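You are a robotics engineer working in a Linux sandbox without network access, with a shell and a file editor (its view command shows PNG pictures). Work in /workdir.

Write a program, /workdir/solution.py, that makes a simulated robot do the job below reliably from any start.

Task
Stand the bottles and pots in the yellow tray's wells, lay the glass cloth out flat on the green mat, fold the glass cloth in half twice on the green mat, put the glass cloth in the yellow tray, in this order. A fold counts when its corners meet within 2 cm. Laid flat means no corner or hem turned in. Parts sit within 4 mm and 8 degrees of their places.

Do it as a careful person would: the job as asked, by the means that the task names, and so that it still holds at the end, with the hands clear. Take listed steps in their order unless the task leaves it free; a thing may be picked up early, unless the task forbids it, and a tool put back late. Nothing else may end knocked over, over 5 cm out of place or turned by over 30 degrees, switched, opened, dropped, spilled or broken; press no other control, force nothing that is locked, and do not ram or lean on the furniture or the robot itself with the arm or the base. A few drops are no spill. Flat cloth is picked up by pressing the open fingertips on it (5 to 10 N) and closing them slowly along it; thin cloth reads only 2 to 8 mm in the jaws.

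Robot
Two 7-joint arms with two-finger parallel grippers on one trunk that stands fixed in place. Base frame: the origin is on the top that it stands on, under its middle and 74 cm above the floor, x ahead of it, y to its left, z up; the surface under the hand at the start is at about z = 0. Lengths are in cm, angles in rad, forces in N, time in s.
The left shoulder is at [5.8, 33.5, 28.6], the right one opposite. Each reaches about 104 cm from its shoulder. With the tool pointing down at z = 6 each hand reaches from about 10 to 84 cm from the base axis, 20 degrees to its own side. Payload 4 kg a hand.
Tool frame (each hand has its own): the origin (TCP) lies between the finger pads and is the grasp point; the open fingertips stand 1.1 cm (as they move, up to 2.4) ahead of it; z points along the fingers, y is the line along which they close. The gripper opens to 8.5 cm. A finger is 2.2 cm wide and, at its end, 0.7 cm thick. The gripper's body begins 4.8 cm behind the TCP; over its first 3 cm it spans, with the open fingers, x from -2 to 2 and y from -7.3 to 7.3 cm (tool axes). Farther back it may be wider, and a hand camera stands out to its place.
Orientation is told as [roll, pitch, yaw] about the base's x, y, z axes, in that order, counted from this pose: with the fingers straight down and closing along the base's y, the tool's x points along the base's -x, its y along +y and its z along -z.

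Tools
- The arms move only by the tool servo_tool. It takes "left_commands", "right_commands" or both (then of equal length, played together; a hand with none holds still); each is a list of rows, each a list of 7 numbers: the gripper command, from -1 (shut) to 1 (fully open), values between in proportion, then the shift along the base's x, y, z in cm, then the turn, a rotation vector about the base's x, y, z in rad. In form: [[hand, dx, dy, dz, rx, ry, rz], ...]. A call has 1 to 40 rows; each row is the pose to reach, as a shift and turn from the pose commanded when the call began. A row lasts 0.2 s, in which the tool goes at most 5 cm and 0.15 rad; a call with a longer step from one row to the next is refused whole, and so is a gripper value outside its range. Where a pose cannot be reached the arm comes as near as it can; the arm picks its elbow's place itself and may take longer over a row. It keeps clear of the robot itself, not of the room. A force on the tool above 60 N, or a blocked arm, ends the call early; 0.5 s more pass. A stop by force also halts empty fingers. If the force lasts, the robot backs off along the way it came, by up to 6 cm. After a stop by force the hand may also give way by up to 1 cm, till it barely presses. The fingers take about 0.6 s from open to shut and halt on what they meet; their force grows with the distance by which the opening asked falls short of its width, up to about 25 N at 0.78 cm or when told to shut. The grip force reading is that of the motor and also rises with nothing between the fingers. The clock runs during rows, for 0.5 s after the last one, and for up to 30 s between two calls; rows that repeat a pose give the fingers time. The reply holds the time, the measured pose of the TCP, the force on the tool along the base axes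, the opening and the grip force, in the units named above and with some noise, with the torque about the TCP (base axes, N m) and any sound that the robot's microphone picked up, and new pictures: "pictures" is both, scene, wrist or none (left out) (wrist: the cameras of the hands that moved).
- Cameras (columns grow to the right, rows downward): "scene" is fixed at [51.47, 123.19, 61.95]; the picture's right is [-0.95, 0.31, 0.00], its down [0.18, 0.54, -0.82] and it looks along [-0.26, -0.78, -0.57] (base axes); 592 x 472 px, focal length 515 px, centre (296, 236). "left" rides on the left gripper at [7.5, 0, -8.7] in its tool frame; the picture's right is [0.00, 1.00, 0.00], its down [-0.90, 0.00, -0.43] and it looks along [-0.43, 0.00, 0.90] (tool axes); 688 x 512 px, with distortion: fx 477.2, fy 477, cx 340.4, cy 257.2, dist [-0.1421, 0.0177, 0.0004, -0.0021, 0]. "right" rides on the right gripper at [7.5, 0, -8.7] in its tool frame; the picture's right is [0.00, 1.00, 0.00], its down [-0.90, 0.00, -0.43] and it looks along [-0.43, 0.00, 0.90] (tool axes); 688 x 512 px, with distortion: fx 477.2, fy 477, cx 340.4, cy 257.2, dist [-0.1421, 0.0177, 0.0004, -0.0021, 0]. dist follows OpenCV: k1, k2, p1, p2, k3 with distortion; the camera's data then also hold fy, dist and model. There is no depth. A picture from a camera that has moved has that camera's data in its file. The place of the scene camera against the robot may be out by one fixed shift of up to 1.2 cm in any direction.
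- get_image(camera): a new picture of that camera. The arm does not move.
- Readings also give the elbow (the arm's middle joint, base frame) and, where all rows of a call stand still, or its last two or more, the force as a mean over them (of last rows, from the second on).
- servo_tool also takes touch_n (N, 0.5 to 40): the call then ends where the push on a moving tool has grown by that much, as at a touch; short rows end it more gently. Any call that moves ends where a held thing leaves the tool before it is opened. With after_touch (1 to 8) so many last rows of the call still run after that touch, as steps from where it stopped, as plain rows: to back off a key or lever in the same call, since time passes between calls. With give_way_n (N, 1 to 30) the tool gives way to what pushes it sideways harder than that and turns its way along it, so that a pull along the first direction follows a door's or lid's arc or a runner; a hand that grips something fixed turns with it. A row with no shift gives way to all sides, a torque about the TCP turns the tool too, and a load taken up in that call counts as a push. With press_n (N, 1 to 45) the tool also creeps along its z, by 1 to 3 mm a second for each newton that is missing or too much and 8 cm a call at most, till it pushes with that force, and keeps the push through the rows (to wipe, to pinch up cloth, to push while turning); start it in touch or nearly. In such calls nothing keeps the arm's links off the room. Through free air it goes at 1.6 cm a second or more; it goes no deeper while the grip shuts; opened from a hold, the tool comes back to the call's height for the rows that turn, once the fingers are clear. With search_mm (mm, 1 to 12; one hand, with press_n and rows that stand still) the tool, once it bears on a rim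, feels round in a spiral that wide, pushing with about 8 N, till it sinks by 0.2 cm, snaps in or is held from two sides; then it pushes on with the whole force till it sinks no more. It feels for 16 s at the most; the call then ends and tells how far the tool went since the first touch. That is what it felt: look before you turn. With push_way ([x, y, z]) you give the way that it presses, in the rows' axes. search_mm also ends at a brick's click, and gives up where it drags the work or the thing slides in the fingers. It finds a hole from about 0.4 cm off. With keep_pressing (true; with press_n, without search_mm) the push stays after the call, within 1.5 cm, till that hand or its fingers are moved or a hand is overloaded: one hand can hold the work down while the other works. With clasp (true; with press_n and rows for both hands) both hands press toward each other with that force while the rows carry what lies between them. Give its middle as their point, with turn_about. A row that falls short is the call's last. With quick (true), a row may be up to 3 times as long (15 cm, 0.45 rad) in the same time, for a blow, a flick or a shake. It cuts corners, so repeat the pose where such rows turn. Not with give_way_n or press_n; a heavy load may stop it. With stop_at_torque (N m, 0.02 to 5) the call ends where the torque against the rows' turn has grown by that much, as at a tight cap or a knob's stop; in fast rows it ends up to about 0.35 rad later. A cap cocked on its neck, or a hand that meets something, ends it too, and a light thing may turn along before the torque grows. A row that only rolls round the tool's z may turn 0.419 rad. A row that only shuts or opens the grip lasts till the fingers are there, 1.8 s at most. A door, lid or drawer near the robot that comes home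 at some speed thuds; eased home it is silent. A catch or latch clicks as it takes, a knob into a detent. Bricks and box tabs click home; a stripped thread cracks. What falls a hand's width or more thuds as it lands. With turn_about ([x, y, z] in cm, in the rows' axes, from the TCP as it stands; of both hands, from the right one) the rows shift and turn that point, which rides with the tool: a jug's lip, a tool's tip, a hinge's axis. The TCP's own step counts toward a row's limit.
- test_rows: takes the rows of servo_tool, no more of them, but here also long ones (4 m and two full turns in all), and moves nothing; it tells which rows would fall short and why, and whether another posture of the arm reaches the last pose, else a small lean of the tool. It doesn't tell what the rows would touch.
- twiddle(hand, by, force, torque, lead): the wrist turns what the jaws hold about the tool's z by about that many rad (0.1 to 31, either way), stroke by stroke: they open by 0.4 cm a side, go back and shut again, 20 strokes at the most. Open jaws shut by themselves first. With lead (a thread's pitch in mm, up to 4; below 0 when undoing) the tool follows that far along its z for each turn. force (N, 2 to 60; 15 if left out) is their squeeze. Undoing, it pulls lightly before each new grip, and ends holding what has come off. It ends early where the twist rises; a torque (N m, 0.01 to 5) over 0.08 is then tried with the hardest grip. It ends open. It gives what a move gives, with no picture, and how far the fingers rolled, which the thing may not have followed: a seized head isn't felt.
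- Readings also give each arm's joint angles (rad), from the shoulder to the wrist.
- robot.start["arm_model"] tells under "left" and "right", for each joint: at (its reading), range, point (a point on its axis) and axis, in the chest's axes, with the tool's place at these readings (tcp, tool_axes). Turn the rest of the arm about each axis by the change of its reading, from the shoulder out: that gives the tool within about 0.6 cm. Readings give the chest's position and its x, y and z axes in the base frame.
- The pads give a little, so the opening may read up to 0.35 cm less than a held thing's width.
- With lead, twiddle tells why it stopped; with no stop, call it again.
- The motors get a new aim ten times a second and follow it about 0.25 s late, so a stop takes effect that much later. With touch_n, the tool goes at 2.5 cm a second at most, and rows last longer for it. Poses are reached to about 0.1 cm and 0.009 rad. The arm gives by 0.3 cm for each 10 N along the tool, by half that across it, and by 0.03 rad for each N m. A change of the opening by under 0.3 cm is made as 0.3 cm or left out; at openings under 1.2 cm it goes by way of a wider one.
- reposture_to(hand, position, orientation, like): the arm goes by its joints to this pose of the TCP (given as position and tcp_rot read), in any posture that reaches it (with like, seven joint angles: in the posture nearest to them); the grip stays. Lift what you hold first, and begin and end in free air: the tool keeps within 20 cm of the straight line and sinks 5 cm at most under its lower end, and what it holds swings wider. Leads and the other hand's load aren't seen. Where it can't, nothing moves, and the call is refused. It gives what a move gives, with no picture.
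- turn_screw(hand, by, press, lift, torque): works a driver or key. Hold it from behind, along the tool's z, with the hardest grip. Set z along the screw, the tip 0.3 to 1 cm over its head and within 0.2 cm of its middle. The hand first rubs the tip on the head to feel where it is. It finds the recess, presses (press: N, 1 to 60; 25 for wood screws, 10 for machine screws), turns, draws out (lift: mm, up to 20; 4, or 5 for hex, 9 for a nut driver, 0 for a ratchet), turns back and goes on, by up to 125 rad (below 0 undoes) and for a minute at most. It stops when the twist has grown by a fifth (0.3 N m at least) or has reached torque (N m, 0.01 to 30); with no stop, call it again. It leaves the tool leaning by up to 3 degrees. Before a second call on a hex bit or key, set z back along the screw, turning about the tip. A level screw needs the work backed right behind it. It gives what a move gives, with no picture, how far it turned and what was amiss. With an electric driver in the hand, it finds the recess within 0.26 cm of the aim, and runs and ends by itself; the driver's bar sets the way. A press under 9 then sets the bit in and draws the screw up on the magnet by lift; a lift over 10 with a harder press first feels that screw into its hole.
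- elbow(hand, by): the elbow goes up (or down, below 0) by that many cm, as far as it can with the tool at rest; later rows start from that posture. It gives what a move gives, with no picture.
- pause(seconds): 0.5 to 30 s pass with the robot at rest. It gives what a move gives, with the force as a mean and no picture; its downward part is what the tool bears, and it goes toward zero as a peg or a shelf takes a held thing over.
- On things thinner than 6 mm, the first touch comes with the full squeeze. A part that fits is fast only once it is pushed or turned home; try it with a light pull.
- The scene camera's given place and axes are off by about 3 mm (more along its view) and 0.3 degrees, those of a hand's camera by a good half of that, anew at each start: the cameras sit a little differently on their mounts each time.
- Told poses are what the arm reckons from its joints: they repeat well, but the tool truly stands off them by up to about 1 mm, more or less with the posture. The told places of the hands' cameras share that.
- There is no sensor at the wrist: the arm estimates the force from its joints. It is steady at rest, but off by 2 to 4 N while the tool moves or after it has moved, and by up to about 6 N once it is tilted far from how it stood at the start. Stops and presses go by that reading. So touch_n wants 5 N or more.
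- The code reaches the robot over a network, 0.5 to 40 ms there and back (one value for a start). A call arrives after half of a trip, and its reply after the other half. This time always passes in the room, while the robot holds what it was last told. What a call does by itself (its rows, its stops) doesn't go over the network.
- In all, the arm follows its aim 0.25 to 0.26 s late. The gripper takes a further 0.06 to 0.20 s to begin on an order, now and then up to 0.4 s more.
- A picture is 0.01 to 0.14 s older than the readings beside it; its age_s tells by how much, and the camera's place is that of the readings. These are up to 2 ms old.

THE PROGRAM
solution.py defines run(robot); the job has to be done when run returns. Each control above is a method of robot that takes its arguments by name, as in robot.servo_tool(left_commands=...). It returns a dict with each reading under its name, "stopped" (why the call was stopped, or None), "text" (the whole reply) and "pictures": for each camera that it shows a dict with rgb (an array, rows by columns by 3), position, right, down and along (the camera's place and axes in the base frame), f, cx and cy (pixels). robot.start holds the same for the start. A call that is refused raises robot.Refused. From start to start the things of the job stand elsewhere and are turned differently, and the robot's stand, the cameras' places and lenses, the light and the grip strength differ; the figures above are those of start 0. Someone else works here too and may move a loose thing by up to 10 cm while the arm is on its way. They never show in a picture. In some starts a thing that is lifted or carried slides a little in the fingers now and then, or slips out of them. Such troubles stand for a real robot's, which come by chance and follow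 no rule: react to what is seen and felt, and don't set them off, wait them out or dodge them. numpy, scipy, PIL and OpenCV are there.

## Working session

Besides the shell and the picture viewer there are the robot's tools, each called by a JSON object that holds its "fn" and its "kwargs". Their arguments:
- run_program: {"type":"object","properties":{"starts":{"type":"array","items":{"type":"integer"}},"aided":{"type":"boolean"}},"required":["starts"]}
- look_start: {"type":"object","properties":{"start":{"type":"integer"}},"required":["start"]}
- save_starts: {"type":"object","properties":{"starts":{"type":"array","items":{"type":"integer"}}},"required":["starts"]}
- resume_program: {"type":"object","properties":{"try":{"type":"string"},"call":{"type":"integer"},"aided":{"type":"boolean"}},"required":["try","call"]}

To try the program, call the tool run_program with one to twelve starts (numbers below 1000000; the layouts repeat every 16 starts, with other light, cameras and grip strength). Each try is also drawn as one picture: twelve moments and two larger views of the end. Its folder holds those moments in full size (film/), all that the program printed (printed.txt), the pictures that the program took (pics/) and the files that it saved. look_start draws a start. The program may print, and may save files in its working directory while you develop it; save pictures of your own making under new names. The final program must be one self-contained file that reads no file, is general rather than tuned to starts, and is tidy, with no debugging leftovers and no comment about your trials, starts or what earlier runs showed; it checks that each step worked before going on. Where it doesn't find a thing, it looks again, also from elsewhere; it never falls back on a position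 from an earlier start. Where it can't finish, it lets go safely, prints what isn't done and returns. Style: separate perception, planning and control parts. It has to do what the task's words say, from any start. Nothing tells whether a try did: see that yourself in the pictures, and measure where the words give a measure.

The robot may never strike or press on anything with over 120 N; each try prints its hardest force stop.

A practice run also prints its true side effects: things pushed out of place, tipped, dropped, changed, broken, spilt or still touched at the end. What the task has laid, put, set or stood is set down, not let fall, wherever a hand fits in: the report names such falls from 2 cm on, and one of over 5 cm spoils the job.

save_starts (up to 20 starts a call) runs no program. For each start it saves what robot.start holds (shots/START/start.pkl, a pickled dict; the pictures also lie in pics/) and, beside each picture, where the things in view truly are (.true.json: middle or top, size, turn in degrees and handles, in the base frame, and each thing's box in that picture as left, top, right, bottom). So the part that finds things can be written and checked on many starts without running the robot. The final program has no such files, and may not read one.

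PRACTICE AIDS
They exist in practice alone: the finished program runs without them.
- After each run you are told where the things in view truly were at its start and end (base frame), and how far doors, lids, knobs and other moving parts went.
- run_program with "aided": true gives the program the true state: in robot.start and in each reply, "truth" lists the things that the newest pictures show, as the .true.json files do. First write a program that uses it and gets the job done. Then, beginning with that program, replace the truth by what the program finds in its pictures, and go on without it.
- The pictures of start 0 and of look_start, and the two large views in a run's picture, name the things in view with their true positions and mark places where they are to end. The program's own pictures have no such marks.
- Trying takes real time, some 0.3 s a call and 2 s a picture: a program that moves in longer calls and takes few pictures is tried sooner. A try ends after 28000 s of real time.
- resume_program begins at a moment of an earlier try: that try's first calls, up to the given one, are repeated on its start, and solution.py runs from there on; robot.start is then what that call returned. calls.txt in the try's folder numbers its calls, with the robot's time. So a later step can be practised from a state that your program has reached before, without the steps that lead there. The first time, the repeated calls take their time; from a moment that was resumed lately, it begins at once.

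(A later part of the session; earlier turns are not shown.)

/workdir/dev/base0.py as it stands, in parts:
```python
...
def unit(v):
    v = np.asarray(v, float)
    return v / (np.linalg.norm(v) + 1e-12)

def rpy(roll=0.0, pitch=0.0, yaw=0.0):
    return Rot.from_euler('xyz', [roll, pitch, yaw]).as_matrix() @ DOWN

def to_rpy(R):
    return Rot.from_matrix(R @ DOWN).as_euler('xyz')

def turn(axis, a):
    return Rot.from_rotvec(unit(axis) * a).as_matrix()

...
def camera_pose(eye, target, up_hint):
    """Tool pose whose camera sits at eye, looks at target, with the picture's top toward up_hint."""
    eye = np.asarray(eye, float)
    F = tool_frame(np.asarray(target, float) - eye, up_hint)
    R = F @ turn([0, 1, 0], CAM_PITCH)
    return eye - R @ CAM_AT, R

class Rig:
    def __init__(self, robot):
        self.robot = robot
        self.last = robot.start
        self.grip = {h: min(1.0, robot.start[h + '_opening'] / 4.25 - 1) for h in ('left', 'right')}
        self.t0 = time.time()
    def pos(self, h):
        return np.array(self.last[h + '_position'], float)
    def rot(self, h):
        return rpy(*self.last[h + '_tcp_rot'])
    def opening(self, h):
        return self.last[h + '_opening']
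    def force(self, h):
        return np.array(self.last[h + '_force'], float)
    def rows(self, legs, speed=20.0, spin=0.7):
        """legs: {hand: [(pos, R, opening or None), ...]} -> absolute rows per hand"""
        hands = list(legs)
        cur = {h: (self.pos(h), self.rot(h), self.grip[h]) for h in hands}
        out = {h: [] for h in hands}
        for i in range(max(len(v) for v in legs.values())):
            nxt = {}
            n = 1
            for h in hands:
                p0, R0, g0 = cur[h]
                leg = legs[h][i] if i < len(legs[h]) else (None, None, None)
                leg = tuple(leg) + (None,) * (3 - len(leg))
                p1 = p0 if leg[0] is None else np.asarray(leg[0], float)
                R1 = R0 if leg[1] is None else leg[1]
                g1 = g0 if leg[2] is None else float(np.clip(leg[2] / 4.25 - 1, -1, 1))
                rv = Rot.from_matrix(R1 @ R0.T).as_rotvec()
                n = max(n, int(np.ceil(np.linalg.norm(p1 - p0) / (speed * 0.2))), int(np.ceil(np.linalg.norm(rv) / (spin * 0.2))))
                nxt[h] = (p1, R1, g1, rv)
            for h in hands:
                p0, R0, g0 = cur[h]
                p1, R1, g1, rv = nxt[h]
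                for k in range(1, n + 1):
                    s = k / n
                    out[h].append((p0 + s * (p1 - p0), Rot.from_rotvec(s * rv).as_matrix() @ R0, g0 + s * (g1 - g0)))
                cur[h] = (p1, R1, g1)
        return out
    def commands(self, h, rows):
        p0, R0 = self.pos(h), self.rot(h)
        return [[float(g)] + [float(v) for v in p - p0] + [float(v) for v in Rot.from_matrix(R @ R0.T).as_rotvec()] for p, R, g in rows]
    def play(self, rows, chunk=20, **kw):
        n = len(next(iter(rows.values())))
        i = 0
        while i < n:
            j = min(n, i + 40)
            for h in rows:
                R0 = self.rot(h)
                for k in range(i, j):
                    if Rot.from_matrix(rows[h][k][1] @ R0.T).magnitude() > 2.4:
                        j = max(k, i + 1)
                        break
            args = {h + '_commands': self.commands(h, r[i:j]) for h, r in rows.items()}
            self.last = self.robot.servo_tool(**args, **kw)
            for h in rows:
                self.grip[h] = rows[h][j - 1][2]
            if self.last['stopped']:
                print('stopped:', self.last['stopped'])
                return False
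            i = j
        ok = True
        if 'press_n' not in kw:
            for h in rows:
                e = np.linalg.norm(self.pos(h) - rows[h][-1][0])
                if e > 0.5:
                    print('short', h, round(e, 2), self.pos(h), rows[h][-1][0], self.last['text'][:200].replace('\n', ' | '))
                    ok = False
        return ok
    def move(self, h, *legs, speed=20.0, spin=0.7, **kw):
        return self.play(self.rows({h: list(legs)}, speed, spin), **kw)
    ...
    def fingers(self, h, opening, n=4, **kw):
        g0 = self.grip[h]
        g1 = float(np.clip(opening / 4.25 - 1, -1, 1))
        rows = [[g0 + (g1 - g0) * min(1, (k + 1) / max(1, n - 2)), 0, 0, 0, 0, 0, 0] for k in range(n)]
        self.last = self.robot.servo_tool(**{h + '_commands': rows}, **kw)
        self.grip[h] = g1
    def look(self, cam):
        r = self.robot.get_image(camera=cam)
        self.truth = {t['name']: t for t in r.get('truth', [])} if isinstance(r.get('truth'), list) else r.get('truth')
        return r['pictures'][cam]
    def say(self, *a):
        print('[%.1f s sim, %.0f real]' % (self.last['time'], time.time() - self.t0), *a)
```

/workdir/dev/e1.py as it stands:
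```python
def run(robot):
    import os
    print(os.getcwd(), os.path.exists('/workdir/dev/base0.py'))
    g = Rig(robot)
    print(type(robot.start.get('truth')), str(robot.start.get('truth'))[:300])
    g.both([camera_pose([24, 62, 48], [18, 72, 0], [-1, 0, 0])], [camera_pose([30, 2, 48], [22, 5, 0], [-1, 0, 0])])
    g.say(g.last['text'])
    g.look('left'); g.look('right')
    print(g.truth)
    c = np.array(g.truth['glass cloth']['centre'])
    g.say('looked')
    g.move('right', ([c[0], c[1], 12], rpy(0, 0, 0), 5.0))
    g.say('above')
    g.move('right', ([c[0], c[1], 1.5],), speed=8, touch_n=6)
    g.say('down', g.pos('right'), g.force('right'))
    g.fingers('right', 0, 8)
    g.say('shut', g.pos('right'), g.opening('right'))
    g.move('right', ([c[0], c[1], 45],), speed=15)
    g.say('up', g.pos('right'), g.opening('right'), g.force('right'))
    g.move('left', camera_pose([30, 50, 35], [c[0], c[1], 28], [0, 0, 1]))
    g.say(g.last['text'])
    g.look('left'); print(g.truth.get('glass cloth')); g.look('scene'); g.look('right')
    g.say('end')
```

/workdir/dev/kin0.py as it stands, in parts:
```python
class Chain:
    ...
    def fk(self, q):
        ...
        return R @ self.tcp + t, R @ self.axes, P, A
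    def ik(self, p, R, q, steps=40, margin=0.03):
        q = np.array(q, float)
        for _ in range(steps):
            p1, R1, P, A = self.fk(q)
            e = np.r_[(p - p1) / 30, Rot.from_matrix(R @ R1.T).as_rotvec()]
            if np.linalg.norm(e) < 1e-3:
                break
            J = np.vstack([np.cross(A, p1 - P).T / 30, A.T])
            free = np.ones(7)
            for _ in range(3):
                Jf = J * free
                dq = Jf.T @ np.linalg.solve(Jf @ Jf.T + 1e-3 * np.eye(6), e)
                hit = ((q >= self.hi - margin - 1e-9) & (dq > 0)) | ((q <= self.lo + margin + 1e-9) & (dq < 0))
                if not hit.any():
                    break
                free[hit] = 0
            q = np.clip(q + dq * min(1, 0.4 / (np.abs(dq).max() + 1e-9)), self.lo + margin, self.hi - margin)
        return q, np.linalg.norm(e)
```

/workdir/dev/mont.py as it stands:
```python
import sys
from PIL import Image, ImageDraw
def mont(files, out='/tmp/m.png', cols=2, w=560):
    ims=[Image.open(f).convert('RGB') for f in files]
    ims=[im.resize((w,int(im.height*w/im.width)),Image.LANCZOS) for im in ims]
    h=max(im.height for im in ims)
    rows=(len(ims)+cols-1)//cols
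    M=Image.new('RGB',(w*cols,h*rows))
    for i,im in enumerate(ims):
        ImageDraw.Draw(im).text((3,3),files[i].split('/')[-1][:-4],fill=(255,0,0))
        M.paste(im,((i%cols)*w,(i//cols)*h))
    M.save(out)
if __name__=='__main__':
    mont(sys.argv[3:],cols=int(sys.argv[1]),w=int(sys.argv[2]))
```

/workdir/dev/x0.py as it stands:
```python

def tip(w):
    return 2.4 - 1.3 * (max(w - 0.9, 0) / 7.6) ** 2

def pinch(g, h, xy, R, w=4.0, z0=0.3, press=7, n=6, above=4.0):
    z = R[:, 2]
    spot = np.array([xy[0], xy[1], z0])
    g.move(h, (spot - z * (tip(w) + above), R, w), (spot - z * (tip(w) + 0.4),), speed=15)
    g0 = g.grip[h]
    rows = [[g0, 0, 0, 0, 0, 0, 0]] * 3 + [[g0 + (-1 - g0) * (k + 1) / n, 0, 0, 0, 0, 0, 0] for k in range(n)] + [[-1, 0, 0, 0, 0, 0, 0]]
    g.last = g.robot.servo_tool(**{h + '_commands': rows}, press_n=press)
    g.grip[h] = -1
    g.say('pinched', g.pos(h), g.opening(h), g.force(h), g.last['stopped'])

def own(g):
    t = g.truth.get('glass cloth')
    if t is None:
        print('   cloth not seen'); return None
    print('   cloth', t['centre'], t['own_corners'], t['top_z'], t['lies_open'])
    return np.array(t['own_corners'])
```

{"fn": "run_program", "kwargs": {"starts": [0,2,3,4], "aided": true}}

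```text
start 0: the program crashed; ended at 34 s after 12 calls; force stops 0; side effects: none; picture: runs/003_start0/film.png
truly, at the start (base frame, cm): resin bottle middle [4.3, 13.6, 4.1], turned 131.0 degrees; hardener bottle middle [0.7, 56.9, 3.3], turned 13.0 degrees; pigment pot middle [11.6, 15.8, 2.1], turned -127.0 degrees; gel coat pot middle [5.5, 73.2, 2.4], turned -13.0 degrees; glass cloth middle [31.0, 5.8, 2.0], its own corners [[25.6, 0.7, 0.9], [28.2, 13.8, 0.1], [24.0, 10.5, 3.4], [41.3, -0.9, 0.1]], 27% lying open; green mat top [23.5, 43.0, 0.3], turned -90.0 degrees; yellow tray top [32.1, 77.5, 0.4], turned -90.0 degrees; yellow tray middle [28.5, 77.5, 1.2], turned 90.0 degrees; shackle pack middle [28.5, -15.0, 0.8], turned 5.0 degrees
truly, at the end (base frame, cm): resin bottle middle [4.3, 13.6, 4.1], turned 131.0 degrees; hardener bottle middle [0.7, 56.9, 3.3], turned 13.0 degrees; pigment pot middle [11.6, 15.8, 2.1], turned -127.0 degrees; gel coat pot middle [5.5, 73.2, 2.4], turned -13.0 degrees; glass cloth middle [33.6, 54.3, 1.7], its own corners [[36.3, 48.0, 4.2], [29.6, 49.9, 0.4], [22.5, 53.6, 3.3], [43.6, 54.8, 0.4]], 26% lying open; green mat top [23.5, 43.0, 0.3], turned -90.0 degrees; yellow tray top [32.1, 77.5, 0.4], turned -90.0 degrees; brown mailer right inner wall middle [32.0, -26.6, 0.2], turned to 0.0 degrees (shut 90.0, open 0.0); brown mailer right outer wall middle [32.0, -33.5, 0.2], turned to -0.0 degrees (shut 90.0, open 0.0); brown mailer right front ear middle [40.4, -34.6, 0.2], turned to -0.0 degrees (shut 90.0, open 0.0); brown mailer right back ear middle [23.6, -34.6, 0.2], turned to 0.0 degrees (shut 90.0, open 0.0); shackle pack middle [28.5, -15.0, 0.8], turned 5.0 degrees; brown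 mailer middle [32.0, -46.0, 0.2], turned 90.0 degrees; brown mailer front wall middle [40.5, -46.0, 0.2], turned to 0.0 degrees (shut 90.0, open 0.0); brown mailer back wall middle [23.4, -46.0, 0.2], turned to -0.0 degrees (shut 90.0, open 0.0); brown mailer right lid wing middle [15.0, -35.5, 0.2], turned to 0.0 degrees (shut 90.0, open 0.0)
truly, parts that move: brown mailer right front ear turns from 90 (shut) to 0 (open) degrees: -0 at the start, -0 to -0 on the way, -0 at the end; brown mailer right wall top turns from 90 (shut) to 0 (open) degrees: 0 at the start, 0 to 0 on the way, 0 at the end; brown mailer right inner wall turns from 90 (shut) to 0 (open) degrees: 0 at the start, 0 to 0 on the way, 0 at the end; brown mailer right outer wall turns from 90 (shut) to 0 (open) degrees: -0 at the start, -0 to -0 on the way, -0 at the end; brown mailer right back ear turns from 90 (shut) to 0 (open) degrees: 0 at the start, 0 to 0 on the way, 0 at the end; brown mailer back wall turns from 90 (shut) to 0 (open) degrees: -0 at the start, -0 to -0 on the way, -0 at the end; brown mailer right lid wing turns from 90 (shut) to 0 (open) degrees: 0 at the start, 0 to 0 on the way, 0 at the end; brown mailer lid turns from 90 (shut) to 0 (open) degrees: -0 at the start, -0 to -0 on the way, -0 at the end
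[10.0 s sim, 8 real] [-1.51, 1.091, -1.25, 2.011, -0.476, 1.258, 2.051]
stopped: stopped in row 8 (left hand): the force on the tool changed by as much as was asked; the commanded pose now lies on the row's line, as far along as the tool got
[21.0 s sim, 33 real] shut [31.12  5.72  3.09] 0.94
short left 0.52 [32.87 14.97 37.5 ] [33. 15. 38.] time: 24.5 | left_position: [32.87, 14.97, 37.5] | left_tcp_rot: [-0.002, 0.003, -2.206] | left_force: [-2.5, -1.1, 0.0] | left_wrist_torque: [0.34, -0.42, -0.27] | left_opening: 0.66 | left_finger_force: 17.0 | le
   cloth [32.7, 14.3, 33.6] [[27.6, 9.3, 36.4], [31.6, 17.5, 25.3], [28.4, 17.5, 29.3], [38.3, 8.5, 26.1]] 38.2 0.17
Traceback (most recent call last):
  File "solution.py", line 203, in run
    g.move('left', ([33, 55, 15],), camera_pose([36, 42, 50], [32, 42, 0], [0, -1, 0]))
    ~~~~~~^^^^^^^^^^^^^^^^^^^^^^^^^^^^^^^^^^^^^^^^^^^^^^^^^^^^^^^^^^^^^^^^^^^^^^^^^^^^^
  File "solution.py", line 108, in move
    return self.play(self.rows({h: list(legs)}, speed, spin), **kw)
           ~~~~~~~~~^^^^^^^^^^^^^^^^^^^^^^^^^^^^^^^^^^^^^^^^^^^^^^^
  File "solution.py", line 92, in play
    self.last = self.robot.servo_tool(**args, **kw)
                ~~~~~~~~~~~~~~~~~~~~~^^^^^^^^^^^^^^
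Refused: row 1 steps farther than a row can; nothing moved

start 2: the program crashed; ended at 33 s after 12 calls; force stops 0; side effects: none; picture: runs/003_start2/film.png
truly, at the start (base frame, cm): resin bottle middle [13.8, 9.3, 4.1], turned -88.0 degrees; hardener bottle middle [3.1, 69.5, 3.3], turned -111.0 degrees; pigment pot middle [7.8, 8.1, 2.1], turned -157.0 degrees; gel coat pot middle [1.6, 77.3, 2.4], turned -120.0 degrees; glass cloth middle [27.0, 3.9, 1.7], its own corners [[19.3, 1.9, 2.7], [23.3, 13.7, 0.3], [24.7, 9.7, 1.8], [35.5, -8.6, 0.1]], 29% lying open; green mat top [23.5, 43.0, 0.3], turned -90.0 degrees; yellow tray top [32.1, 77.5, 0.4], turned -90.0 degrees; shackle pack middle [28.5, -15.0, 0.8], turned 5.0 degrees; brown mailer right inner wall middle [32.0, -26.6, 0.2], turned to 0.0 degrees (shut 90.0, open 0.0); yellow tray middle [28.5, 77.5, 1.2], turned 90.0 degrees; brown mailer right wall top middle [32.0, -30.0, 0.2], turned to 0.0 degrees (shut 90.0, open 0.0)
truly, at the end (base frame, cm): resin bottle middle [13.8, 9.3, 4.1], turned -88.0 degrees; hardener bottle middle [3.1, 69.5, 3.3], turned -111.0 degrees; pigment pot middle [7.8, 8.1, 2.1], turned -157.0 degrees; gel coat pot middle [1.6, 77.3, 2.4], turned -120.0 degrees; glass cloth middle [32.1, 54.1, 1.9], its own corners [[34.3, 47.2, 3.7], [20.8, 54.6, 0.4], [27.6, 58.5, 4.8], [40.3, 50.2, 0.4]], 22% lying open; green mat top [23.5, 43.0, 0.3], turned -90.0 degrees; yellow tray top [32.1, 77.5, 0.4], turned -90.0 degrees; brown mailer right wall top middle [32.0, -30.0, 0.2], turned to 0.0 degrees (shut 90.0, open 0.0); brown mailer right inner wall middle [32.0, -26.6, 0.2], turned to 0.0 degrees (shut 90.0, open 0.0); brown mailer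 right outer wall middle [32.0, -33.5, 0.2], turned to -0.0 degrees (shut 90.0, open 0.0); brown mailer right front ear middle [40.4, -34.6, 0.2], turned to -0.0 degrees (shut 90.0, open 0.0); shackle pack middle [28.5, -15.0, 0.8], turned 5.0 degrees; brown mailer middle [32.0, -46.0, 0.2], turned 90.0 degrees; brown mailer front wall middle [40.5, -46.0, 0.2], turned to 0.0 degrees (shut 90.0, open 0.0); brown mailer back wall middle [23.4, -46.0, 0.2], turned to -0.0 degrees (shut 90.0, open 0.0); brown mailer lid middle [15.0, -46.0, 0.2], turned to -0.0 degrees (shut 90.0, open 0.0)
truly, parts that move: brown mailer right inner wall turns from 90 (shut) to 0 (open) degrees: 0 at the start, 0 to 0 on the way, 0 at the end; brown mailer right wall top turns from 90 (shut) to 0 (open) degrees: 0 at the start, 0 to 0 on the way, 0 at the end; brown mailer right front ear turns from 90 (shut) to 0 (open) degrees: -0 at the start, -0 to -0 on the way, -0 at the end; brown mailer right outer wall turns from 90 (shut) to 0 (open) degrees: -0 at the start, -0 to -0 on the way, -0 at the end; brown mailer right back ear turns from 90 (shut) to 0 (open) degrees: 0 at the start, 0 to 0 on the way, 0 at the end; brown mailer front wall turns from 90 (shut) to 0 (open) degrees: 0 at the start, 0 to 0 on the way, 0 at the end; brown mailer back wall turns from 90 (shut) to 0 (open) degrees: -0 at the start, -0 to -0 on the way, -0 at the end; brown mailer lid turns from 90 (shut) to 0 (open) degrees: -0 at the start, -0 to -0 on the way, -0 at the end
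[9.0 s sim, 8 real] [-1.513, 1.091, -1.253, 2.009, -0.475, 1.258, 2.056]
stopped: stopped in row 8 (left hand): the force on the tool changed by as much as was asked; the commanded pose now lies on the row's line, as far along as the tool got
[20.3 s sim, 34 real] shut [27.09  3.82  2.94] 0.55
   cloth [32.8, 15.5, 33.5] [[27.5, 12.9, 28.6], [32.2, 25.0, 29.6], [30.5, 20.6, 35.4], [33.5, 9.4, 21.0]] 39.0 0.15
Traceback (most recent call last):
  File "solution.py", line 203, in run
    g.move('left', ([33, 55, 15],), camera_pose([36, 42, 50], [32, 42, 0], [0, -1, 0]))
    ~~~~~~^^^^^^^^^^^^^^^^^^^^^^^^^^^^^^^^^^^^^^^^^^^^^^^^^^^^^^^^^^^^^^^^^^^^^^^^^^^^^
  File "solution.py", line 108, in move
    return self.play(self.rows({h: list(legs)}, speed, spin), **kw)
           ~~~~~~~~~^^^^^^^^^^^^^^^^^^^^^^^^^^^^^^^^^^^^^^^^^^^^^^^
  File "solution.py", line 92, in play
    self.last = self.robot.servo_tool(**args, **kw)
                ~~~~~~~~~~~~~~~~~~~~~^^^^^^^^^^^^^^
Refused: row 1 steps farther than a row can; nothing moved

start 3: the program crashed; ended at 36 s after 12 calls; force stops 0; side effects: none; picture: runs/003_start3/film.png
truly, at the start (base frame, cm): resin bottle middle [8.4, 17.4, 4.1], turned 27.0 degrees; hardener bottle middle [8.4, 80.3, 3.3], turned -158.0 degrees; pigment pot middle [7.2, 8.8, 2.1], turned -90.0 degrees; gel coat pot middle [6.5, 71.9, 2.4], turned 96.0 degrees; glass cloth middle [32.7, 0.8, 1.8], its own corners [[25.9, -3.9, 0.1], [28.5, 6.7, 1.3], [24.4, 4.7, 2.7], [43.7, -3.9, 0.1]], 29% lying open; yellow tray top [32.1, 77.5, 0.4], turned -90.0 degrees; shackle pack middle [28.5, -15.0, 0.8], turned 5.0 degrees; yellow tray middle [28.5, 77.5, 1.2], turned 90.0 degrees; brown mailer right inner wall middle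 [32.0, -26.6, 0.2], turned to 0.0 degrees (shut 90.0, open 0.0)
truly, at the end (base frame, cm): resin bottle middle [8.4, 17.4, 4.1], turned 27.0 degrees; hardener bottle middle [8.4, 80.3, 3.3], turned -158.0 degrees; pigment pot middle [7.2, 8.8, 2.1], turned -90.0 degrees; gel coat pot middle [6.5, 71.9, 2.4], turned 96.0 degrees; glass cloth middle [33.2, 51.3, 1.6], its own corners [[29.4, 37.2, 1.0], [27.7, 50.3, 0.4], [22.1, 53.2, 0.7], [44.2, 45.7, 0.4]], 34% lying open; green mat top [23.5, 43.0, 0.3], turned -90.0 degrees; yellow tray top [32.1, 77.5, 0.4], turned -90.0 degrees; brown mailer right wall top middle [32.0, -30.0, 0.2], turned to 0.0 degrees (shut 90.0, open 0.0); brown mailer right inner wall middle [32.0, -26.6, 0.2], turned to 0.0 degrees (shut 90.0, open 0.0); brown mailer right outer wall middle [32.0, -33.5, 0.2], turned to -0.0 degrees (shut 90.0, open 0.0); brown mailer right front ear middle [40.4, -34.6, 0.2], turned to -0.0 degrees (shut 90.0, open 0.0); brown mailer right back ear middle [23.6, -34.6, 0.2], turned to 0.0 degrees (shut 90.0, open 0.0); shackle pack middle [28.5, -15.0, 0.8], turned 5.0 degrees; brown mailer middle [32.0, -46.0, 0.2], turned 90.0 degrees; brown mailer front wall middle [40.5, -46.0, 0.2], turned to 0.0 degrees (shut 90.0, open 0.0); brown mailer back wall middle [23.4, -46.0, 0.2], turned to -0.0 degrees (shut 90.0, open 0.0)
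truly, parts that move: brown mailer right inner wall turns from 90 (shut) to 0 (open) degrees: 0 at the start, 0 to 0 on the way, 0 at the end; brown mailer right front ear turns from 90 (shut) to 0 (open) degrees: -0 at the start, -0 to -0 on the way, -0 at the end; brown mailer front wall turns from 90 (shut) to 0 (open) degrees: 0 at the start, 0 to 0 on the way, 0 at the end; brown mailer back wall turns from 90 (shut) to 0 (open) degrees: -0 at the start, -0 to -0 on the way, -0 at the end; brown mailer right lid wing turns from 90 (shut) to 0 (open) degrees: 0 at the start, 0 to 0 on the way, 0 at the end; brown mailer left front ear turns from 90 (shut) to 0 (open) degrees: -0 at the start, -0 to -0 on the way, -0 at the end; brown mailer lid turns from 90 (shut) to 0 (open) degrees: -0 at the start, -0 to -0 on the way, -0 at the end; brown mailer left outer wall turns from 90 (shut) to 0 (open) degrees: -0 at the start, -0 to -0 on the way, -0 at the end
[9.1 s sim, 6 real] [-1.511, 1.089, -1.25, 2.009, -0.476, 1.262, 2.049]
stopped: stopped in row 8 (left hand): the force on the tool changed by as much as was asked; the commanded pose now lies on the row's line, as far along as the tool got
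[23.6 s sim, 41 real] shut [32.87  0.65  2.99] 0.89
short left 0.55 [32.79 15.11 37.5 ] [33. 15. 38.] time: 26.5 | left_position: [32.79, 15.11, 37.5] | left_tcp_rot: [0.005, 0.002, -2.201] | left_force: [0.4, -1.9, -0.3] | left_wrist_torque: [0.3, -0.05, 0.03] | left_opening: 0.7 | left_finger_force: 6.4 | left_jo
   cloth [32.1, 14.9, 31.1] [[27.1, 10.9, 21.9], [30.2, 18.8, 28.4], [28.2, 21.4, 28.2], [38.9, 14.9, 17.9]] 37.7 0.18
Traceback (most recent call last):
  File "solution.py", line 203, in run
    g.move('left', ([33, 55, 15],), camera_pose([36, 42, 50], [32, 42, 0], [0, -1, 0]))
    ~~~~~~^^^^^^^^^^^^^^^^^^^^^^^^^^^^^^^^^^^^^^^^^^^^^^^^^^^^^^^^^^^^^^^^^^^^^^^^^^^^^
  File "solution.py", line 108, in move
    return self.play(self.rows({h: list(legs)}, speed, spin), **kw)
           ~~~~~~~~~^^^^^^^^^^^^^^^^^^^^^^^^^^^^^^^^^^^^^^^^^^^^^^^
  File "solution.py", line 92, in play
    self.last = self.robot.servo_tool(**args, **kw)
                ~~~~~~~~~~~~~~~~~~~~~^^^^^^^^^^^^^^
Refused: row 1 steps farther than a row can; nothing moved

start 4: the program crashed; ended at 33 s after 12 calls; force stops 0; side effects: none; picture: runs/003_start4/film.png
truly, at the start (base frame, cm): resin bottle middle [20.3, 8.0, 4.1], turned -17.0 degrees; hardener bottle middle [9.9, 84.8, 3.3], turned 24.0 degrees; pigment pot middle [14.9, 17.2, 2.1], turned -111.0 degrees; gel coat pot middle [1.2, 88.1, 2.4], turned 87.0 degrees; glass cloth middle [31.0, 4.6, 1.5], its own corners [[25.4, -1.8, 1.3], [23.1, 9.2, 0.1], [27.2, 10.6, 0.8], [48.0, -1.9, 0.0]], 41% lying open; green mat top [23.5, 43.0, 0.3], turned -90.0 degrees; yellow tray top [32.1, 77.5, 0.4], turned -90.0 degrees; shackle pack middle [28.5, -15.0, 0.8], turned 5.0 degrees; yellow tray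 middle [28.5, 77.5, 1.2], turned 90.0 degrees; brown mailer right inner wall middle [32.0, -26.6, 0.2], turned to 0.0 degrees (shut 90.0, open 0.0)
truly, at the end (base frame, cm): resin bottle middle [20.4, 8.0, 4.1], turned -17.0 degrees; hardener bottle middle [9.9, 84.8, 3.3], turned 24.0 degrees; pigment pot middle [14.9, 17.2, 2.1], turned -111.0 degrees; gel coat pot middle [1.2, 88.1, 2.4], turned 87.0 degrees; glass cloth middle [33.8, 50.1, 1.3], its own corners [[32.0, 35.0, 2.2], [29.0, 47.1, 0.4], [30.7, 52.4, 0.5], [42.7, 41.9, 0.4]], 31% lying open; green mat top [23.5, 43.0, 0.3], turned -90.0 degrees; yellow tray top [32.1, 77.5, 0.4], turned -90.0 degrees; brown mailer right inner wall middle [32.0, -26.6, 0.2], turned to 0.0 degrees (shut 90.0, open 0.0); brown mailer right outer wall middle [32.0, -33.5, 0.2], turned to -0.0 degrees (shut 90.0, open 0.0); brown mailer right front ear middle [40.4, -34.6, 0.2], turned to -0.0 degrees (shut 90.0, open 0.0); brown mailer right back ear middle [23.6, -34.6, 0.2], turned to 0.0 degrees (shut 90.0, open 0.0); shackle pack middle [28.5, -15.0, 0.8], turned 5.0 degrees; brown mailer middle [32.0, -46.0, 0.2], turned 90.0 degrees; brown mailer front wall middle [40.5, -46.0, 0.2], turned to 0.0 degrees (shut 90.0, open 0.0); brown mailer back wall middle [23.4, -46.0, 0.2], turned to -0.0 degrees (shut 90.0, open 0.0); brown mailer right lid wing middle [15.0, -35.5, 0.2], turned to 0.0 degrees (shut 90.0, open 0.0)
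truly, parts that move: brown mailer right inner wall turns from 90 (shut) to 0 (open) degrees: 0 at the start, 0 to 0 on the way, 0 at the end; brown mailer right front ear turns from 90 (shut) to 0 (open) degrees: -0 at the start, -0 to -0 on the way, -0 at the end; brown mailer right outer wall turns from 90 (shut) to 0 (open) degrees: -0 at the start, -0 to -0 on the way, -0 at the end; brown mailer right back ear turns from 90 (shut) to 0 (open) degrees: 0 at the start, 0 to 0 on the way, 0 at the end; brown mailer front wall turns from 90 (shut) to 0 (open) degrees: 0 at the start, 0 to 0 on the way, 0 at the end; brown mailer back wall turns from 90 (shut) to 0 (open) degrees: -0 at the start, -0 to -0 on the way, -0 at the end; brown mailer right lid wing turns from 90 (shut) to 0 (open) degrees: 0 at the start, 0 to 0 on the way, 0 at the end
[9.8 s sim, 8 real] [-1.515, 1.086, -1.255, 2.009, -0.475, 1.255, 2.053]
[20.1 s sim, 29 real] shut [31.09  4.6   2.72] 0.28
short left 0.74 [32.95 15.07 37.26] [33. 15. 38.] time: 23.0 | left_position: [32.95, 15.07, 37.26] | left_tcp_rot: [-0.005, 0.0, -2.199] | left_force: [2.0, 1.1, 1.1] | left_wrist_torque: [-0.1, 0.08, 0.09] | left_opening: 0.2 | left_finger_force: 32.4 | left_joi
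   cloth [33.1, 15.7, 28.0] [[25.0, 7.8, 19.2], [30.5, 18.7, 18.7], [34.5, 16.7, 29.1], [40.3, 15.8, 17.2]] 38.3 0.18
Traceback (most recent call last):
  File "solution.py", line 203, in run
    g.move('left', ([33, 55, 15],), camera_pose([36, 42, 50], [32, 42, 0], [0, -1, 0]))
    ~~~~~~^^^^^^^^^^^^^^^^^^^^^^^^^^^^^^^^^^^^^^^^^^^^^^^^^^^^^^^^^^^^^^^^^^^^^^^^^^^^^
  File "solution.py", line 108, in move
    return self.play(self.rows({h: list(legs)}, speed, spin), **kw)
           ~~~~~~~~~^^^^^^^^^^^^^^^^^^^^^^^^^^^^^^^^^^^^^^^^^^^^^^^
  File "solution.py", line 92, in play
    self.last = self.robot.servo_tool(**args, **kw)
                ~~~~~~~~~~~~~~~~~~~~~^^^^^^^^^^^^^^
Refused: row 1 steps farther than a row can; nothing moved
```

```bash
cd /workdir/runs; ls
```

```text
002_start0
003_start0
003_start2
003_start3
003_start4
```

```bash
cd /workdir; ls runs/003_start0/pics; python3 dev/mont.py 2 560 $(ls runs/003_start*/pics/0*_right.png | grep -v 000_)
```

```text
000_left.json
000_left.png
000_right.json
000_right.png
000_scene.json
000_scene.png
012_right.json
012_right.png
```

View /tmp/m.png

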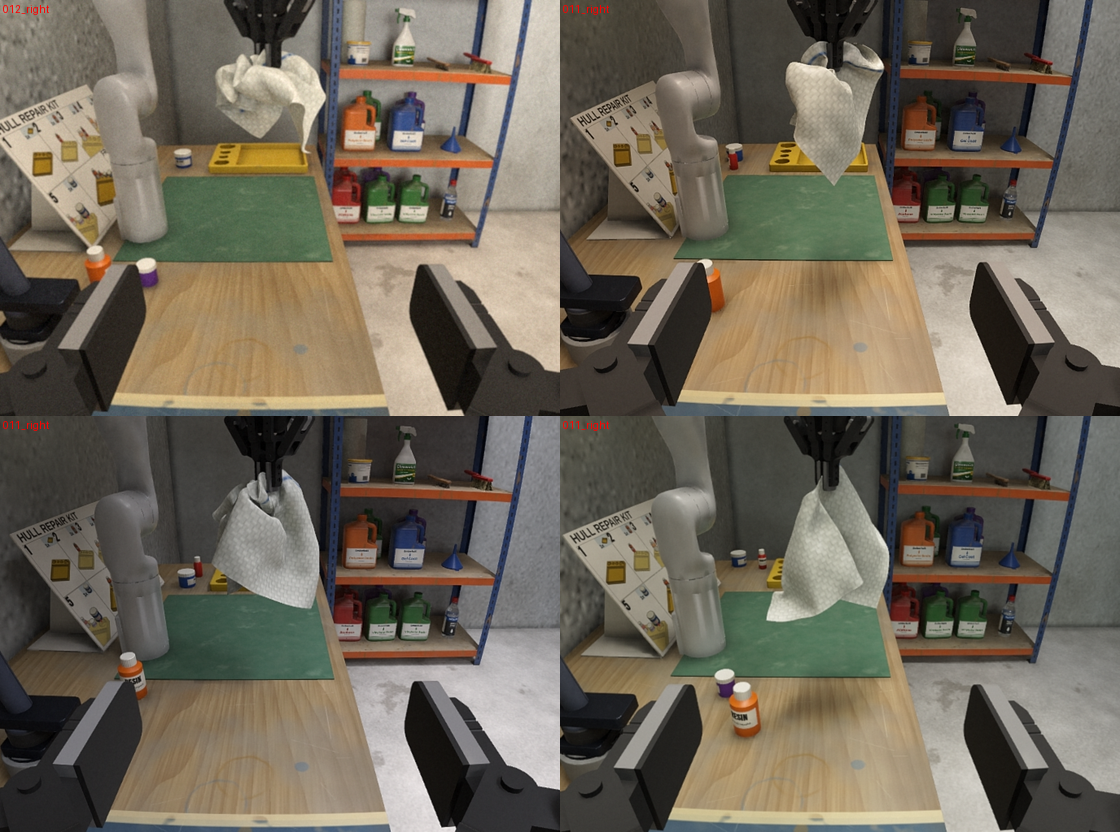

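```bash
cd /workdir/dev && python3 - <<'EOF'
s=open('base0.py').read()
s=s.replace("""        self.t0 = time.time()
""","""        self.t0 = time.time()
        self.chain = {h: Chain(robot.start, h) for h in ('left', 'right')}
        self.aim = {h: (self.pos(h), self.rot(h)) for h in ('left', 'right')}
        self.logf = open('log.txt', 'a')
    def sync(self, h):
        self.aim[h] = (self.pos(h), self.rot(h))
    def joints(self, h):
        return np.array(self.last[h + '_joint angles'])
    def jump(self, h, p, R, opening=None):
        q = self.chain[h].posture(np.asarray(p, float), R)
        if q is None:
            self.say('NO POSTURE', h, p, to_rpy(R)); return False
        t = self.last['time']
        try:
            self.last = self.robot.reposture_to(hand=h, position=[float(v) for v in p], orientation=[float(v) for v in to_rpy(R)], like=[float(v) for v in q])
        except self.robot.Refused as e:
            self.say('REFUSED', h, p, e); return False
        self.sync(h)
        self.say('jump', h, round(self.last['time'] - t, 1), 's', np.round(q, 2), np.round(self.joints(h), 2), self.pos(h), self.last['stopped'])
        return True
""")
s=s.replace("cur = {h: (self.pos(h), self.rot(h), self.grip[h]) for h in hands}","cur = {h: (*self.aim[h], self.grip[h]) for h in hands}")
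s=s.replace("p0, R0 = self.pos(h), self.rot(h)\n        return [[","p0, R0 = self.aim[h]\n        return [[")
s=s.replace("R0 = self.rot(h)\n                for k","R0 = self.aim[h][1]\n                for k")
old=s[s.index("            for h in rows:\n                self.grip[h] = rows"):s.index("    def move(self")]
new="""            ok = not self.last['stopped']
            if not ok:
                self.say('stopped:', self.last['stopped'][:70])
            for h in rows:
                p, R, self.grip[h] = rows[h][j - 1]
                self.aim[h] = (p, R)
                e = np.linalg.norm(self.pos(h) - p)
                a = Rot.from_matrix(self.rot(h) @ R.T).magnitude()
                if 'out of reach' in self.last['text'] or e > 1 or a > 0.08:
                    if not self.last['stopped']:
                        self.say('short', h, round(e, 2), round(a, 2), self.pos(h), p, [l for l in self.last['text'].split('\\n') if 'reach' in l])
                    ok = False
                if not ok or 'press_n' in kw or (e > 0.2 and np.linalg.norm(self.force(h)) < 5):
                    self.sync(h)
            if not ok:
                return False
            i = j
        return True
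"""
s=s.replace(old,new)
s=s.replace("""time.time() - self.t0), *a)""","""time.time() - self.t0), *a, file=self.logf, flush=True)""")
open('base0.py','w').write(s)
s=open('kin0.py').read()
s=s.replace("def ik(self, p, R, q, steps=40, margin=0.03):","def ik(self, p, R, q, steps=40, margin=0.03, swivel=1.0):")
s=s.replace("free = np.ones(7)\n","free = np.array([1, 1, swivel, 1, 1, 1, 1.0])\n")
s+="""    def posture(self, p, R):
        wrist = p - R[:, 2] * np.linalg.norm(self.tcp - self.point[5])
        d = wrist - self.point[0]
        q = np.array([np.arctan2(d[1], d[0]) * self.axis[0, 2], 0.5, 0, 1.5, 0, 1.2, 0])
        q, _ = self.ik_wrist(wrist, q)
        best = None
        for q5 in (0, 1.2, -1.2):
            for q7 in (0, 2, -2):
                for sw in (0.0, 1.0):
                    s = q.copy(); s[4], s[6] = q5, q7
                    s, e = self.ik(p, R, s, swivel=sw)
                    if e < 3e-3 and abs(s[2]) < 1.2:
                        cost = abs(s[2]) * 2 + abs(s[4]) * 0.3
                        if best is None or cost < best[0] - 1e-3:
                            best = cost, s
                        break
                if best and best[0] < 0.5:
                    return best[1]
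        return None if best is None else best[1]
    def ik_wrist(self, w, q):
        q = q.copy()
        for _ in range(20):
            _, _, P, A = self.fk(q)
            J = np.cross(A, P[5] - P)[[0, 1, 3]].T
            dq = J.T @ np.linalg.solve(J @ J.T + np.eye(3), w - P[5])
            q[[0, 1, 3]] += np.clip(dq, -0.4, 0.4)
            q = np.clip(q, self.lo + 0.03, self.hi - 0.03)
        return q, np.linalg.norm(w - P[5])
"""
open('kin0.py','w').write(s)
s=open('x0.py').read()
s=s.replace("g.grip[h] = -1\n","g.grip[h] = -1\n    g.sync(h)\n").replace("print(","g.say(")
s+='''
def wrap(a):
    return (a + np.pi) % (2 * np.pi) - np.pi

def azim(g, h, xy):
    b = g.chain[h].point[0]
    return np.arctan2(xy[1] - b[1], xy[0] - b[0])

def closing(g, h, xy, d, at=None):
    """vertical tool closing along d, camera outward"""
    yaw = np.arctan2(d[1], d[0]) - np.pi / 2
    if abs(wrap(yaw - azim(g, h, xy) - np.pi)) > np.pi / 2:
        yaw += np.pi
    return rpy(0, 0, yaw)

def outward(g, h, xy, tilt=0.0):
    a = azim(g, h, xy)
    return turn([0, 0, 1], a) @ turn([0, 1, 0], -tilt) @ rpy(0, 0, np.pi)

def overview(g, h, xy, z=50):
    a = azim(g, h, xy)
    u = np.array([np.cos(a), np.sin(a), 0])
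    t = np.array([xy[0], xy[1], 0]) - 3 * u
    g.jump(h, *camera_pose(t + [0, 0, z], t, u))
    return g.look(h)
'''
open('x0.py','w').write(s)
EOF
cat > e2.py <<'EOF'

def hang_and_lay(g, y_from, y_to, z_top, shots=1):
    p = g.pos('left')
    g.move('left', ([p[0], p[1], 10],), speed=12)
    top = [35, y_from, z_top]
    R = g.rot('left')
    g.move('left', ([(p[0] + 35) / 2, (p[1] + y_from) / 2, 30],), (top, turn([0, 1, 0], -0.3) @ R), speed=20)
    g.say('hang', g.opening('left'))
    g.look('right'); C = own(g)
    if shots > 1:
        g.look('left')
    drop = z_top - C[:, 2].min()
    s = np.sign(y_to - y_from)
    g.move('left', ([34, y_from, drop + 1], R), ([33, y_from + s * 30, drop * 0.35],), ([33, y_to, 3.5],), speed=18)
    g.fingers('left', 5, 2)
    g.move('left', ([33, y_to + s * 3, 15],))
    overview(g, 'left', [33, y_to - s * 17])
    return own(g)

def run(robot):
    g = Rig(robot)
    g.truth = {t['name']: t for t in robot.start['truth']}
    c = np.array(g.truth['glass cloth']['centre'])
    C = own(g)
    g.jump('right', *camera_pose([36, -30, 45], [35, 20, 22], [0, 0, 1]))
    k = C[3]
    d = unit((c - k)[:2])
    R = closing(g, 'left', k, d)
    g.jump('left', [k[0], k[1], 15], R)
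    pinch(g, 'left', k[:2] + 1.5 * d, R, z0=0.1)
    C = hang_and_lay(g, 12, 58, 47, 2)
    k = C[np.argmin(C[:, 1])]
    c = np.array(g.truth['glass cloth']['centre'])
    d = unit((c - k)[:2])
    R = closing(g, 'left', k, d)
    g.jump('left', [k[0], k[1], 15], R)
    pinch(g, 'left', k[:2] + 1.0 * d, R)
    C = hang_and_lay(g, 14, 58, 47, 2)
    g.say('end')
EOF
cat base0.py kin0.py x0.py e2.py > ../solution.py
```

```text
(no output)
```

{"fn": "run_program", "kwargs": {"starts": [0,2,3], "aided": true}}

```text
start 0: the program ran to its end; ended at 68 s after 25 calls; force stops 0; side effects: none; picture: runs/004_start0/film.png
truly, at the start (base frame, cm): resin bottle middle [4.3, 13.6, 4.1], turned 131.0 degrees; hardener bottle middle [0.7, 56.9, 3.3], turned 13.0 degrees; pigment pot middle [11.6, 15.8, 2.1], turned -127.0 degrees; gel coat pot middle [5.5, 73.2, 2.4], turned -13.0 degrees; glass cloth middle [31.0, 5.8, 2.0], its own corners [[25.6, 0.7, 0.9], [28.2, 13.8, 0.1], [24.0, 10.5, 3.4], [41.3, -0.9, 0.1]], 27% lying open; green mat top [23.5, 43.0, 0.3], turned -90.0 degrees; yellow tray top [32.1, 77.5, 0.4], turned -90.0 degrees; yellow tray middle [28.5, 77.5, 1.2], turned 90.0 degrees; shackle pack middle [28.5, -15.0, 0.8], turned 5.0 degrees
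truly, at the end (base frame, cm): resin bottle middle [4.3, 13.6, 4.1], turned 131.0 degrees; hardener bottle middle [0.7, 56.9, 3.3], turned 13.0 degrees; pigment pot middle [11.6, 15.8, 2.1], turned -127.0 degrees; gel coat pot middle [5.5, 73.2, 2.4], turned -13.0 degrees; glass cloth middle [32.7, 39.0, 0.9], its own corners [[35.3, 41.9, 0.4], [32.7, 58.6, 1.3], [50.7, 38.1, -3.1], [29.5, 21.8, 0.1]], 73% lying open; green mat top [23.5, 43.0, 0.3], turned -90.0 degrees; yellow tray top [32.1, 77.5, 0.4], turned -90.0 degrees; brown mailer right inner wall middle [32.0, -26.6, 0.2], turned to 0.0 degrees (shut 90.0, open 0.0); shackle pack middle [28.5, -15.0, 0.8], turned 5.0 degrees; brown mailer right outer wall middle [32.0, -33.5, 0.2], turned to -0.0 degrees (shut 90.0, open 0.0); brown mailer right front ear middle [40.4, -34.6, 0.2], turned to -0.0 degrees (shut 90.0, open 0.0); brown mailer right back ear middle [23.6, -34.6, 0.2], turned to 0.0 degrees (shut 90.0, open 0.0)
truly, parts that move: brown mailer right inner wall turns from 90 (shut) to 0 (open) degrees: 0 at the start, 0 to 0 on the way, 0 at the end; brown mailer right wall top turns from 90 (shut) to 0 (open) degrees: 0 at the start, 0 to 0 on the way, 0 at the end; brown mailer right outer wall turns from 90 (shut) to 0 (open) degrees: -0 at the start, -0 to -0 on the way, -0 at the end; brown mailer right front ear turns from 90 (shut) to 0 (open) degrees: -0 at the start, -0 to -0 on the way, -0 at the end; brown mailer right back ear turns from 90 (shut) to 0 (open) degrees: 0 at the start, 0 to 0 on the way, 0 at the end; brown mailer right lid wing turns from 90 (shut) to 0 (open) degrees: 0 at the start, 0 to 0 on the way, 0 at the end

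start 2: the program ran to its end; ended at 53 s after 25 calls; force stops 0; side effects: none; picture: runs/004_start2/film.png
truly, at the start (base frame, cm): resin bottle middle [13.8, 9.3, 4.1], turned -88.0 degrees; hardener bottle middle [3.1, 69.5, 3.3], turned -111.0 degrees; pigment pot middle [7.8, 8.1, 2.1], turned -157.0 degrees; gel coat pot middle [1.6, 77.3, 2.4], turned -120.0 degrees; glass cloth middle [27.0, 3.9, 1.7], its own corners [[19.3, 1.9, 2.7], [23.3, 13.7, 0.3], [24.7, 9.7, 1.8], [35.5, -8.6, 0.1]], 29% lying open; green mat top [23.5, 43.0, 0.3], turned -90.0 degrees; yellow tray top [32.1, 77.5, 0.4], turned -90.0 degrees; shackle pack middle [28.5, -15.0, 0.8], turned 5.0 degrees; brown mailer right inner wall middle [32.0, -26.6, 0.2], turned to 0.0 degrees (shut 90.0, open 0.0); yellow tray middle [28.5, 77.5, 1.2], turned 90.0 degrees; brown mailer right wall top middle [32.0, -30.0, 0.2], turned to 0.0 degrees (shut 90.0, open 0.0)
truly, at the end (base frame, cm): resin bottle middle [13.8, 9.3, 4.1], turned -88.0 degrees; hardener bottle middle [3.1, 69.5, 3.3], turned -111.0 degrees; pigment pot middle [7.8, 8.1, 2.1], turned -157.0 degrees; gel coat pot middle [1.6, 77.3, 2.4], turned -120.0 degrees; glass cloth middle [34.6, 38.6, 1.1], its own corners [[35.4, 29.7, 0.5], [35.0, 56.1, 2.0], [29.3, 32.1, 0.5], [36.0, 21.3, 0.1]], 45% lying open; green mat top [23.5, 43.0, 0.3], turned -90.0 degrees; yellow tray top [32.1, 77.5, 0.4], turned -90.0 degrees; brown mailer right inner wall middle [32.0, -26.6, 0.2], turned to 0.0 degrees (shut 90.0, open 0.0); shackle pack middle [28.5, -15.0, 0.8], turned 5.0 degrees; brown mailer right wall top middle [32.0, -30.0, 0.2], turned to 0.0 degrees (shut 90.0, open 0.0); brown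 mailer right outer wall middle [32.0, -33.5, 0.2], turned to -0.0 degrees (shut 90.0, open 0.0); brown mailer right front ear middle [40.4, -34.6, 0.2], turned to -0.0 degrees (shut 90.0, open 0.0); brown mailer right back ear middle [23.6, -34.6, 0.2], turned to 0.0 degrees (shut 90.0, open 0.0)
truly, parts that move: brown mailer right inner wall turns from 90 (shut) to 0 (open) degrees: 0 at the start, 0 to 0 on the way, 0 at the end; brown mailer right wall top turns from 90 (shut) to 0 (open) degrees: 0 at the start, 0 to 0 on the way, 0 at the end; brown mailer right outer wall turns from 90 (shut) to 0 (open) degrees: -0 at the start, -0 to -0 on the way, -0 at the end; brown mailer right front ear turns from 90 (shut) to 0 (open) degrees: -0 at the start, -0 to -0 on the way, -0 at the end; brown mailer right back ear turns from 90 (shut) to 0 (open) degrees: 0 at the start, 0 to 0 on the way, 0 at the end; brown mailer front wall turns from 90 (shut) to 0 (open) degrees: 0 at the start, 0 to 0 on the way, 0 at the end; brown mailer back wall turns from 90 (shut) to 0 (open) degrees: -0 at the start, -0 to -0 on the way, -0 at the end

start 3: the program ran to its end; ended at 64 s after 25 calls; force stops 0; side effects: none; picture: runs/004_start3/film.png
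truly, at the start (base frame, cm): resin bottle middle [8.4, 17.4, 4.1], turned 27.0 degrees; hardener bottle middle [8.4, 80.3, 3.3], turned -158.0 degrees; pigment pot middle [7.2, 8.8, 2.1], turned -90.0 degrees; gel coat pot middle [6.5, 71.9, 2.4], turned 96.0 degrees; glass cloth middle [32.7, 0.8, 1.8], its own corners [[25.9, -3.9, 0.1], [28.5, 6.7, 1.3], [24.4, 4.7, 2.7], [43.7, -3.9, 0.1]], 29% lying open; yellow tray top [32.1, 77.5, 0.4], turned -90.0 degrees; shackle pack middle [28.5, -15.0, 0.8], turned 5.0 degrees; yellow tray middle [28.5, 77.5, 1.2], turned 90.0 degrees; brown mailer right inner wall middle [32.0, -26.6, 0.2], turned to 0.0 degrees (shut 90.0, open 0.0)
truly, at the end (base frame, cm): resin bottle middle [8.4, 17.4, 4.1], turned 27.0 degrees; hardener bottle middle [8.4, 80.3, 3.3], turned -158.0 degrees; gel coat pot middle [6.5, 71.9, 2.4], turned 96.0 degrees; glass cloth middle [32.6, 41.5, 0.9], its own corners [[33.4, 45.6, 0.4], [32.8, 57.8, 1.9], [47.1, 48.1, 0.1], [30.7, 22.6, 0.4]], 62% lying open; green mat top [23.5, 43.0, 0.3], turned -90.0 degrees; yellow tray top [32.1, 77.5, 0.4], turned -90.0 degrees; brown mailer right inner wall middle [32.0, -26.6, 0.2], turned to 0.0 degrees (shut 90.0, open 0.0); shackle pack middle [28.5, -15.0, 0.8], turned 5.0 degrees; brown mailer right wall top middle [32.0, -30.0, 0.2], turned to 0.0 degrees (shut 90.0, open 0.0); brown mailer right outer wall middle [32.0, -33.5, 0.2], turned to -0.0 degrees (shut 90.0, open 0.0); brown mailer right front ear middle [40.4, -34.6, 0.2], turned to -0.0 degrees (shut 90.0, open 0.0); brown mailer right back ear middle [23.6, -34.6, 0.2], turned to 0.0 degrees (shut 90.0, open 0.0)
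truly, parts that move: brown mailer right inner wall turns from 90 (shut) to 0 (open) degrees: 0 at the start, 0 to 0 on the way, 0 at the end; brown mailer right front ear turns from 90 (shut) to 0 (open) degrees: -0 at the start, -0 to -0 on the way, -0 at the end; brown mailer front wall turns from 90 (shut) to 0 (open) degrees: 0 at the start, 0 to 0 on the way, 0 at the end; brown mailer right lid wing turns from 90 (shut) to 0 (open) degrees: 0 at the start, 0 to 0 on the way, 0 at the end; brown mailer right wall top turns from 90 (shut) to 0 (open) degrees: 0 at the start, 0 to 0 on the way, 0 at the end; brown mailer right outer wall turns from 90 (shut) to 0 (open) degrees: -0 at the start, -0 to -0 on the way, -0 at the end; brown mailer right back ear turns from 90 (shut) to 0 (open) degrees: 0 at the start, 0 to 0 on the way, 0 at the end
```

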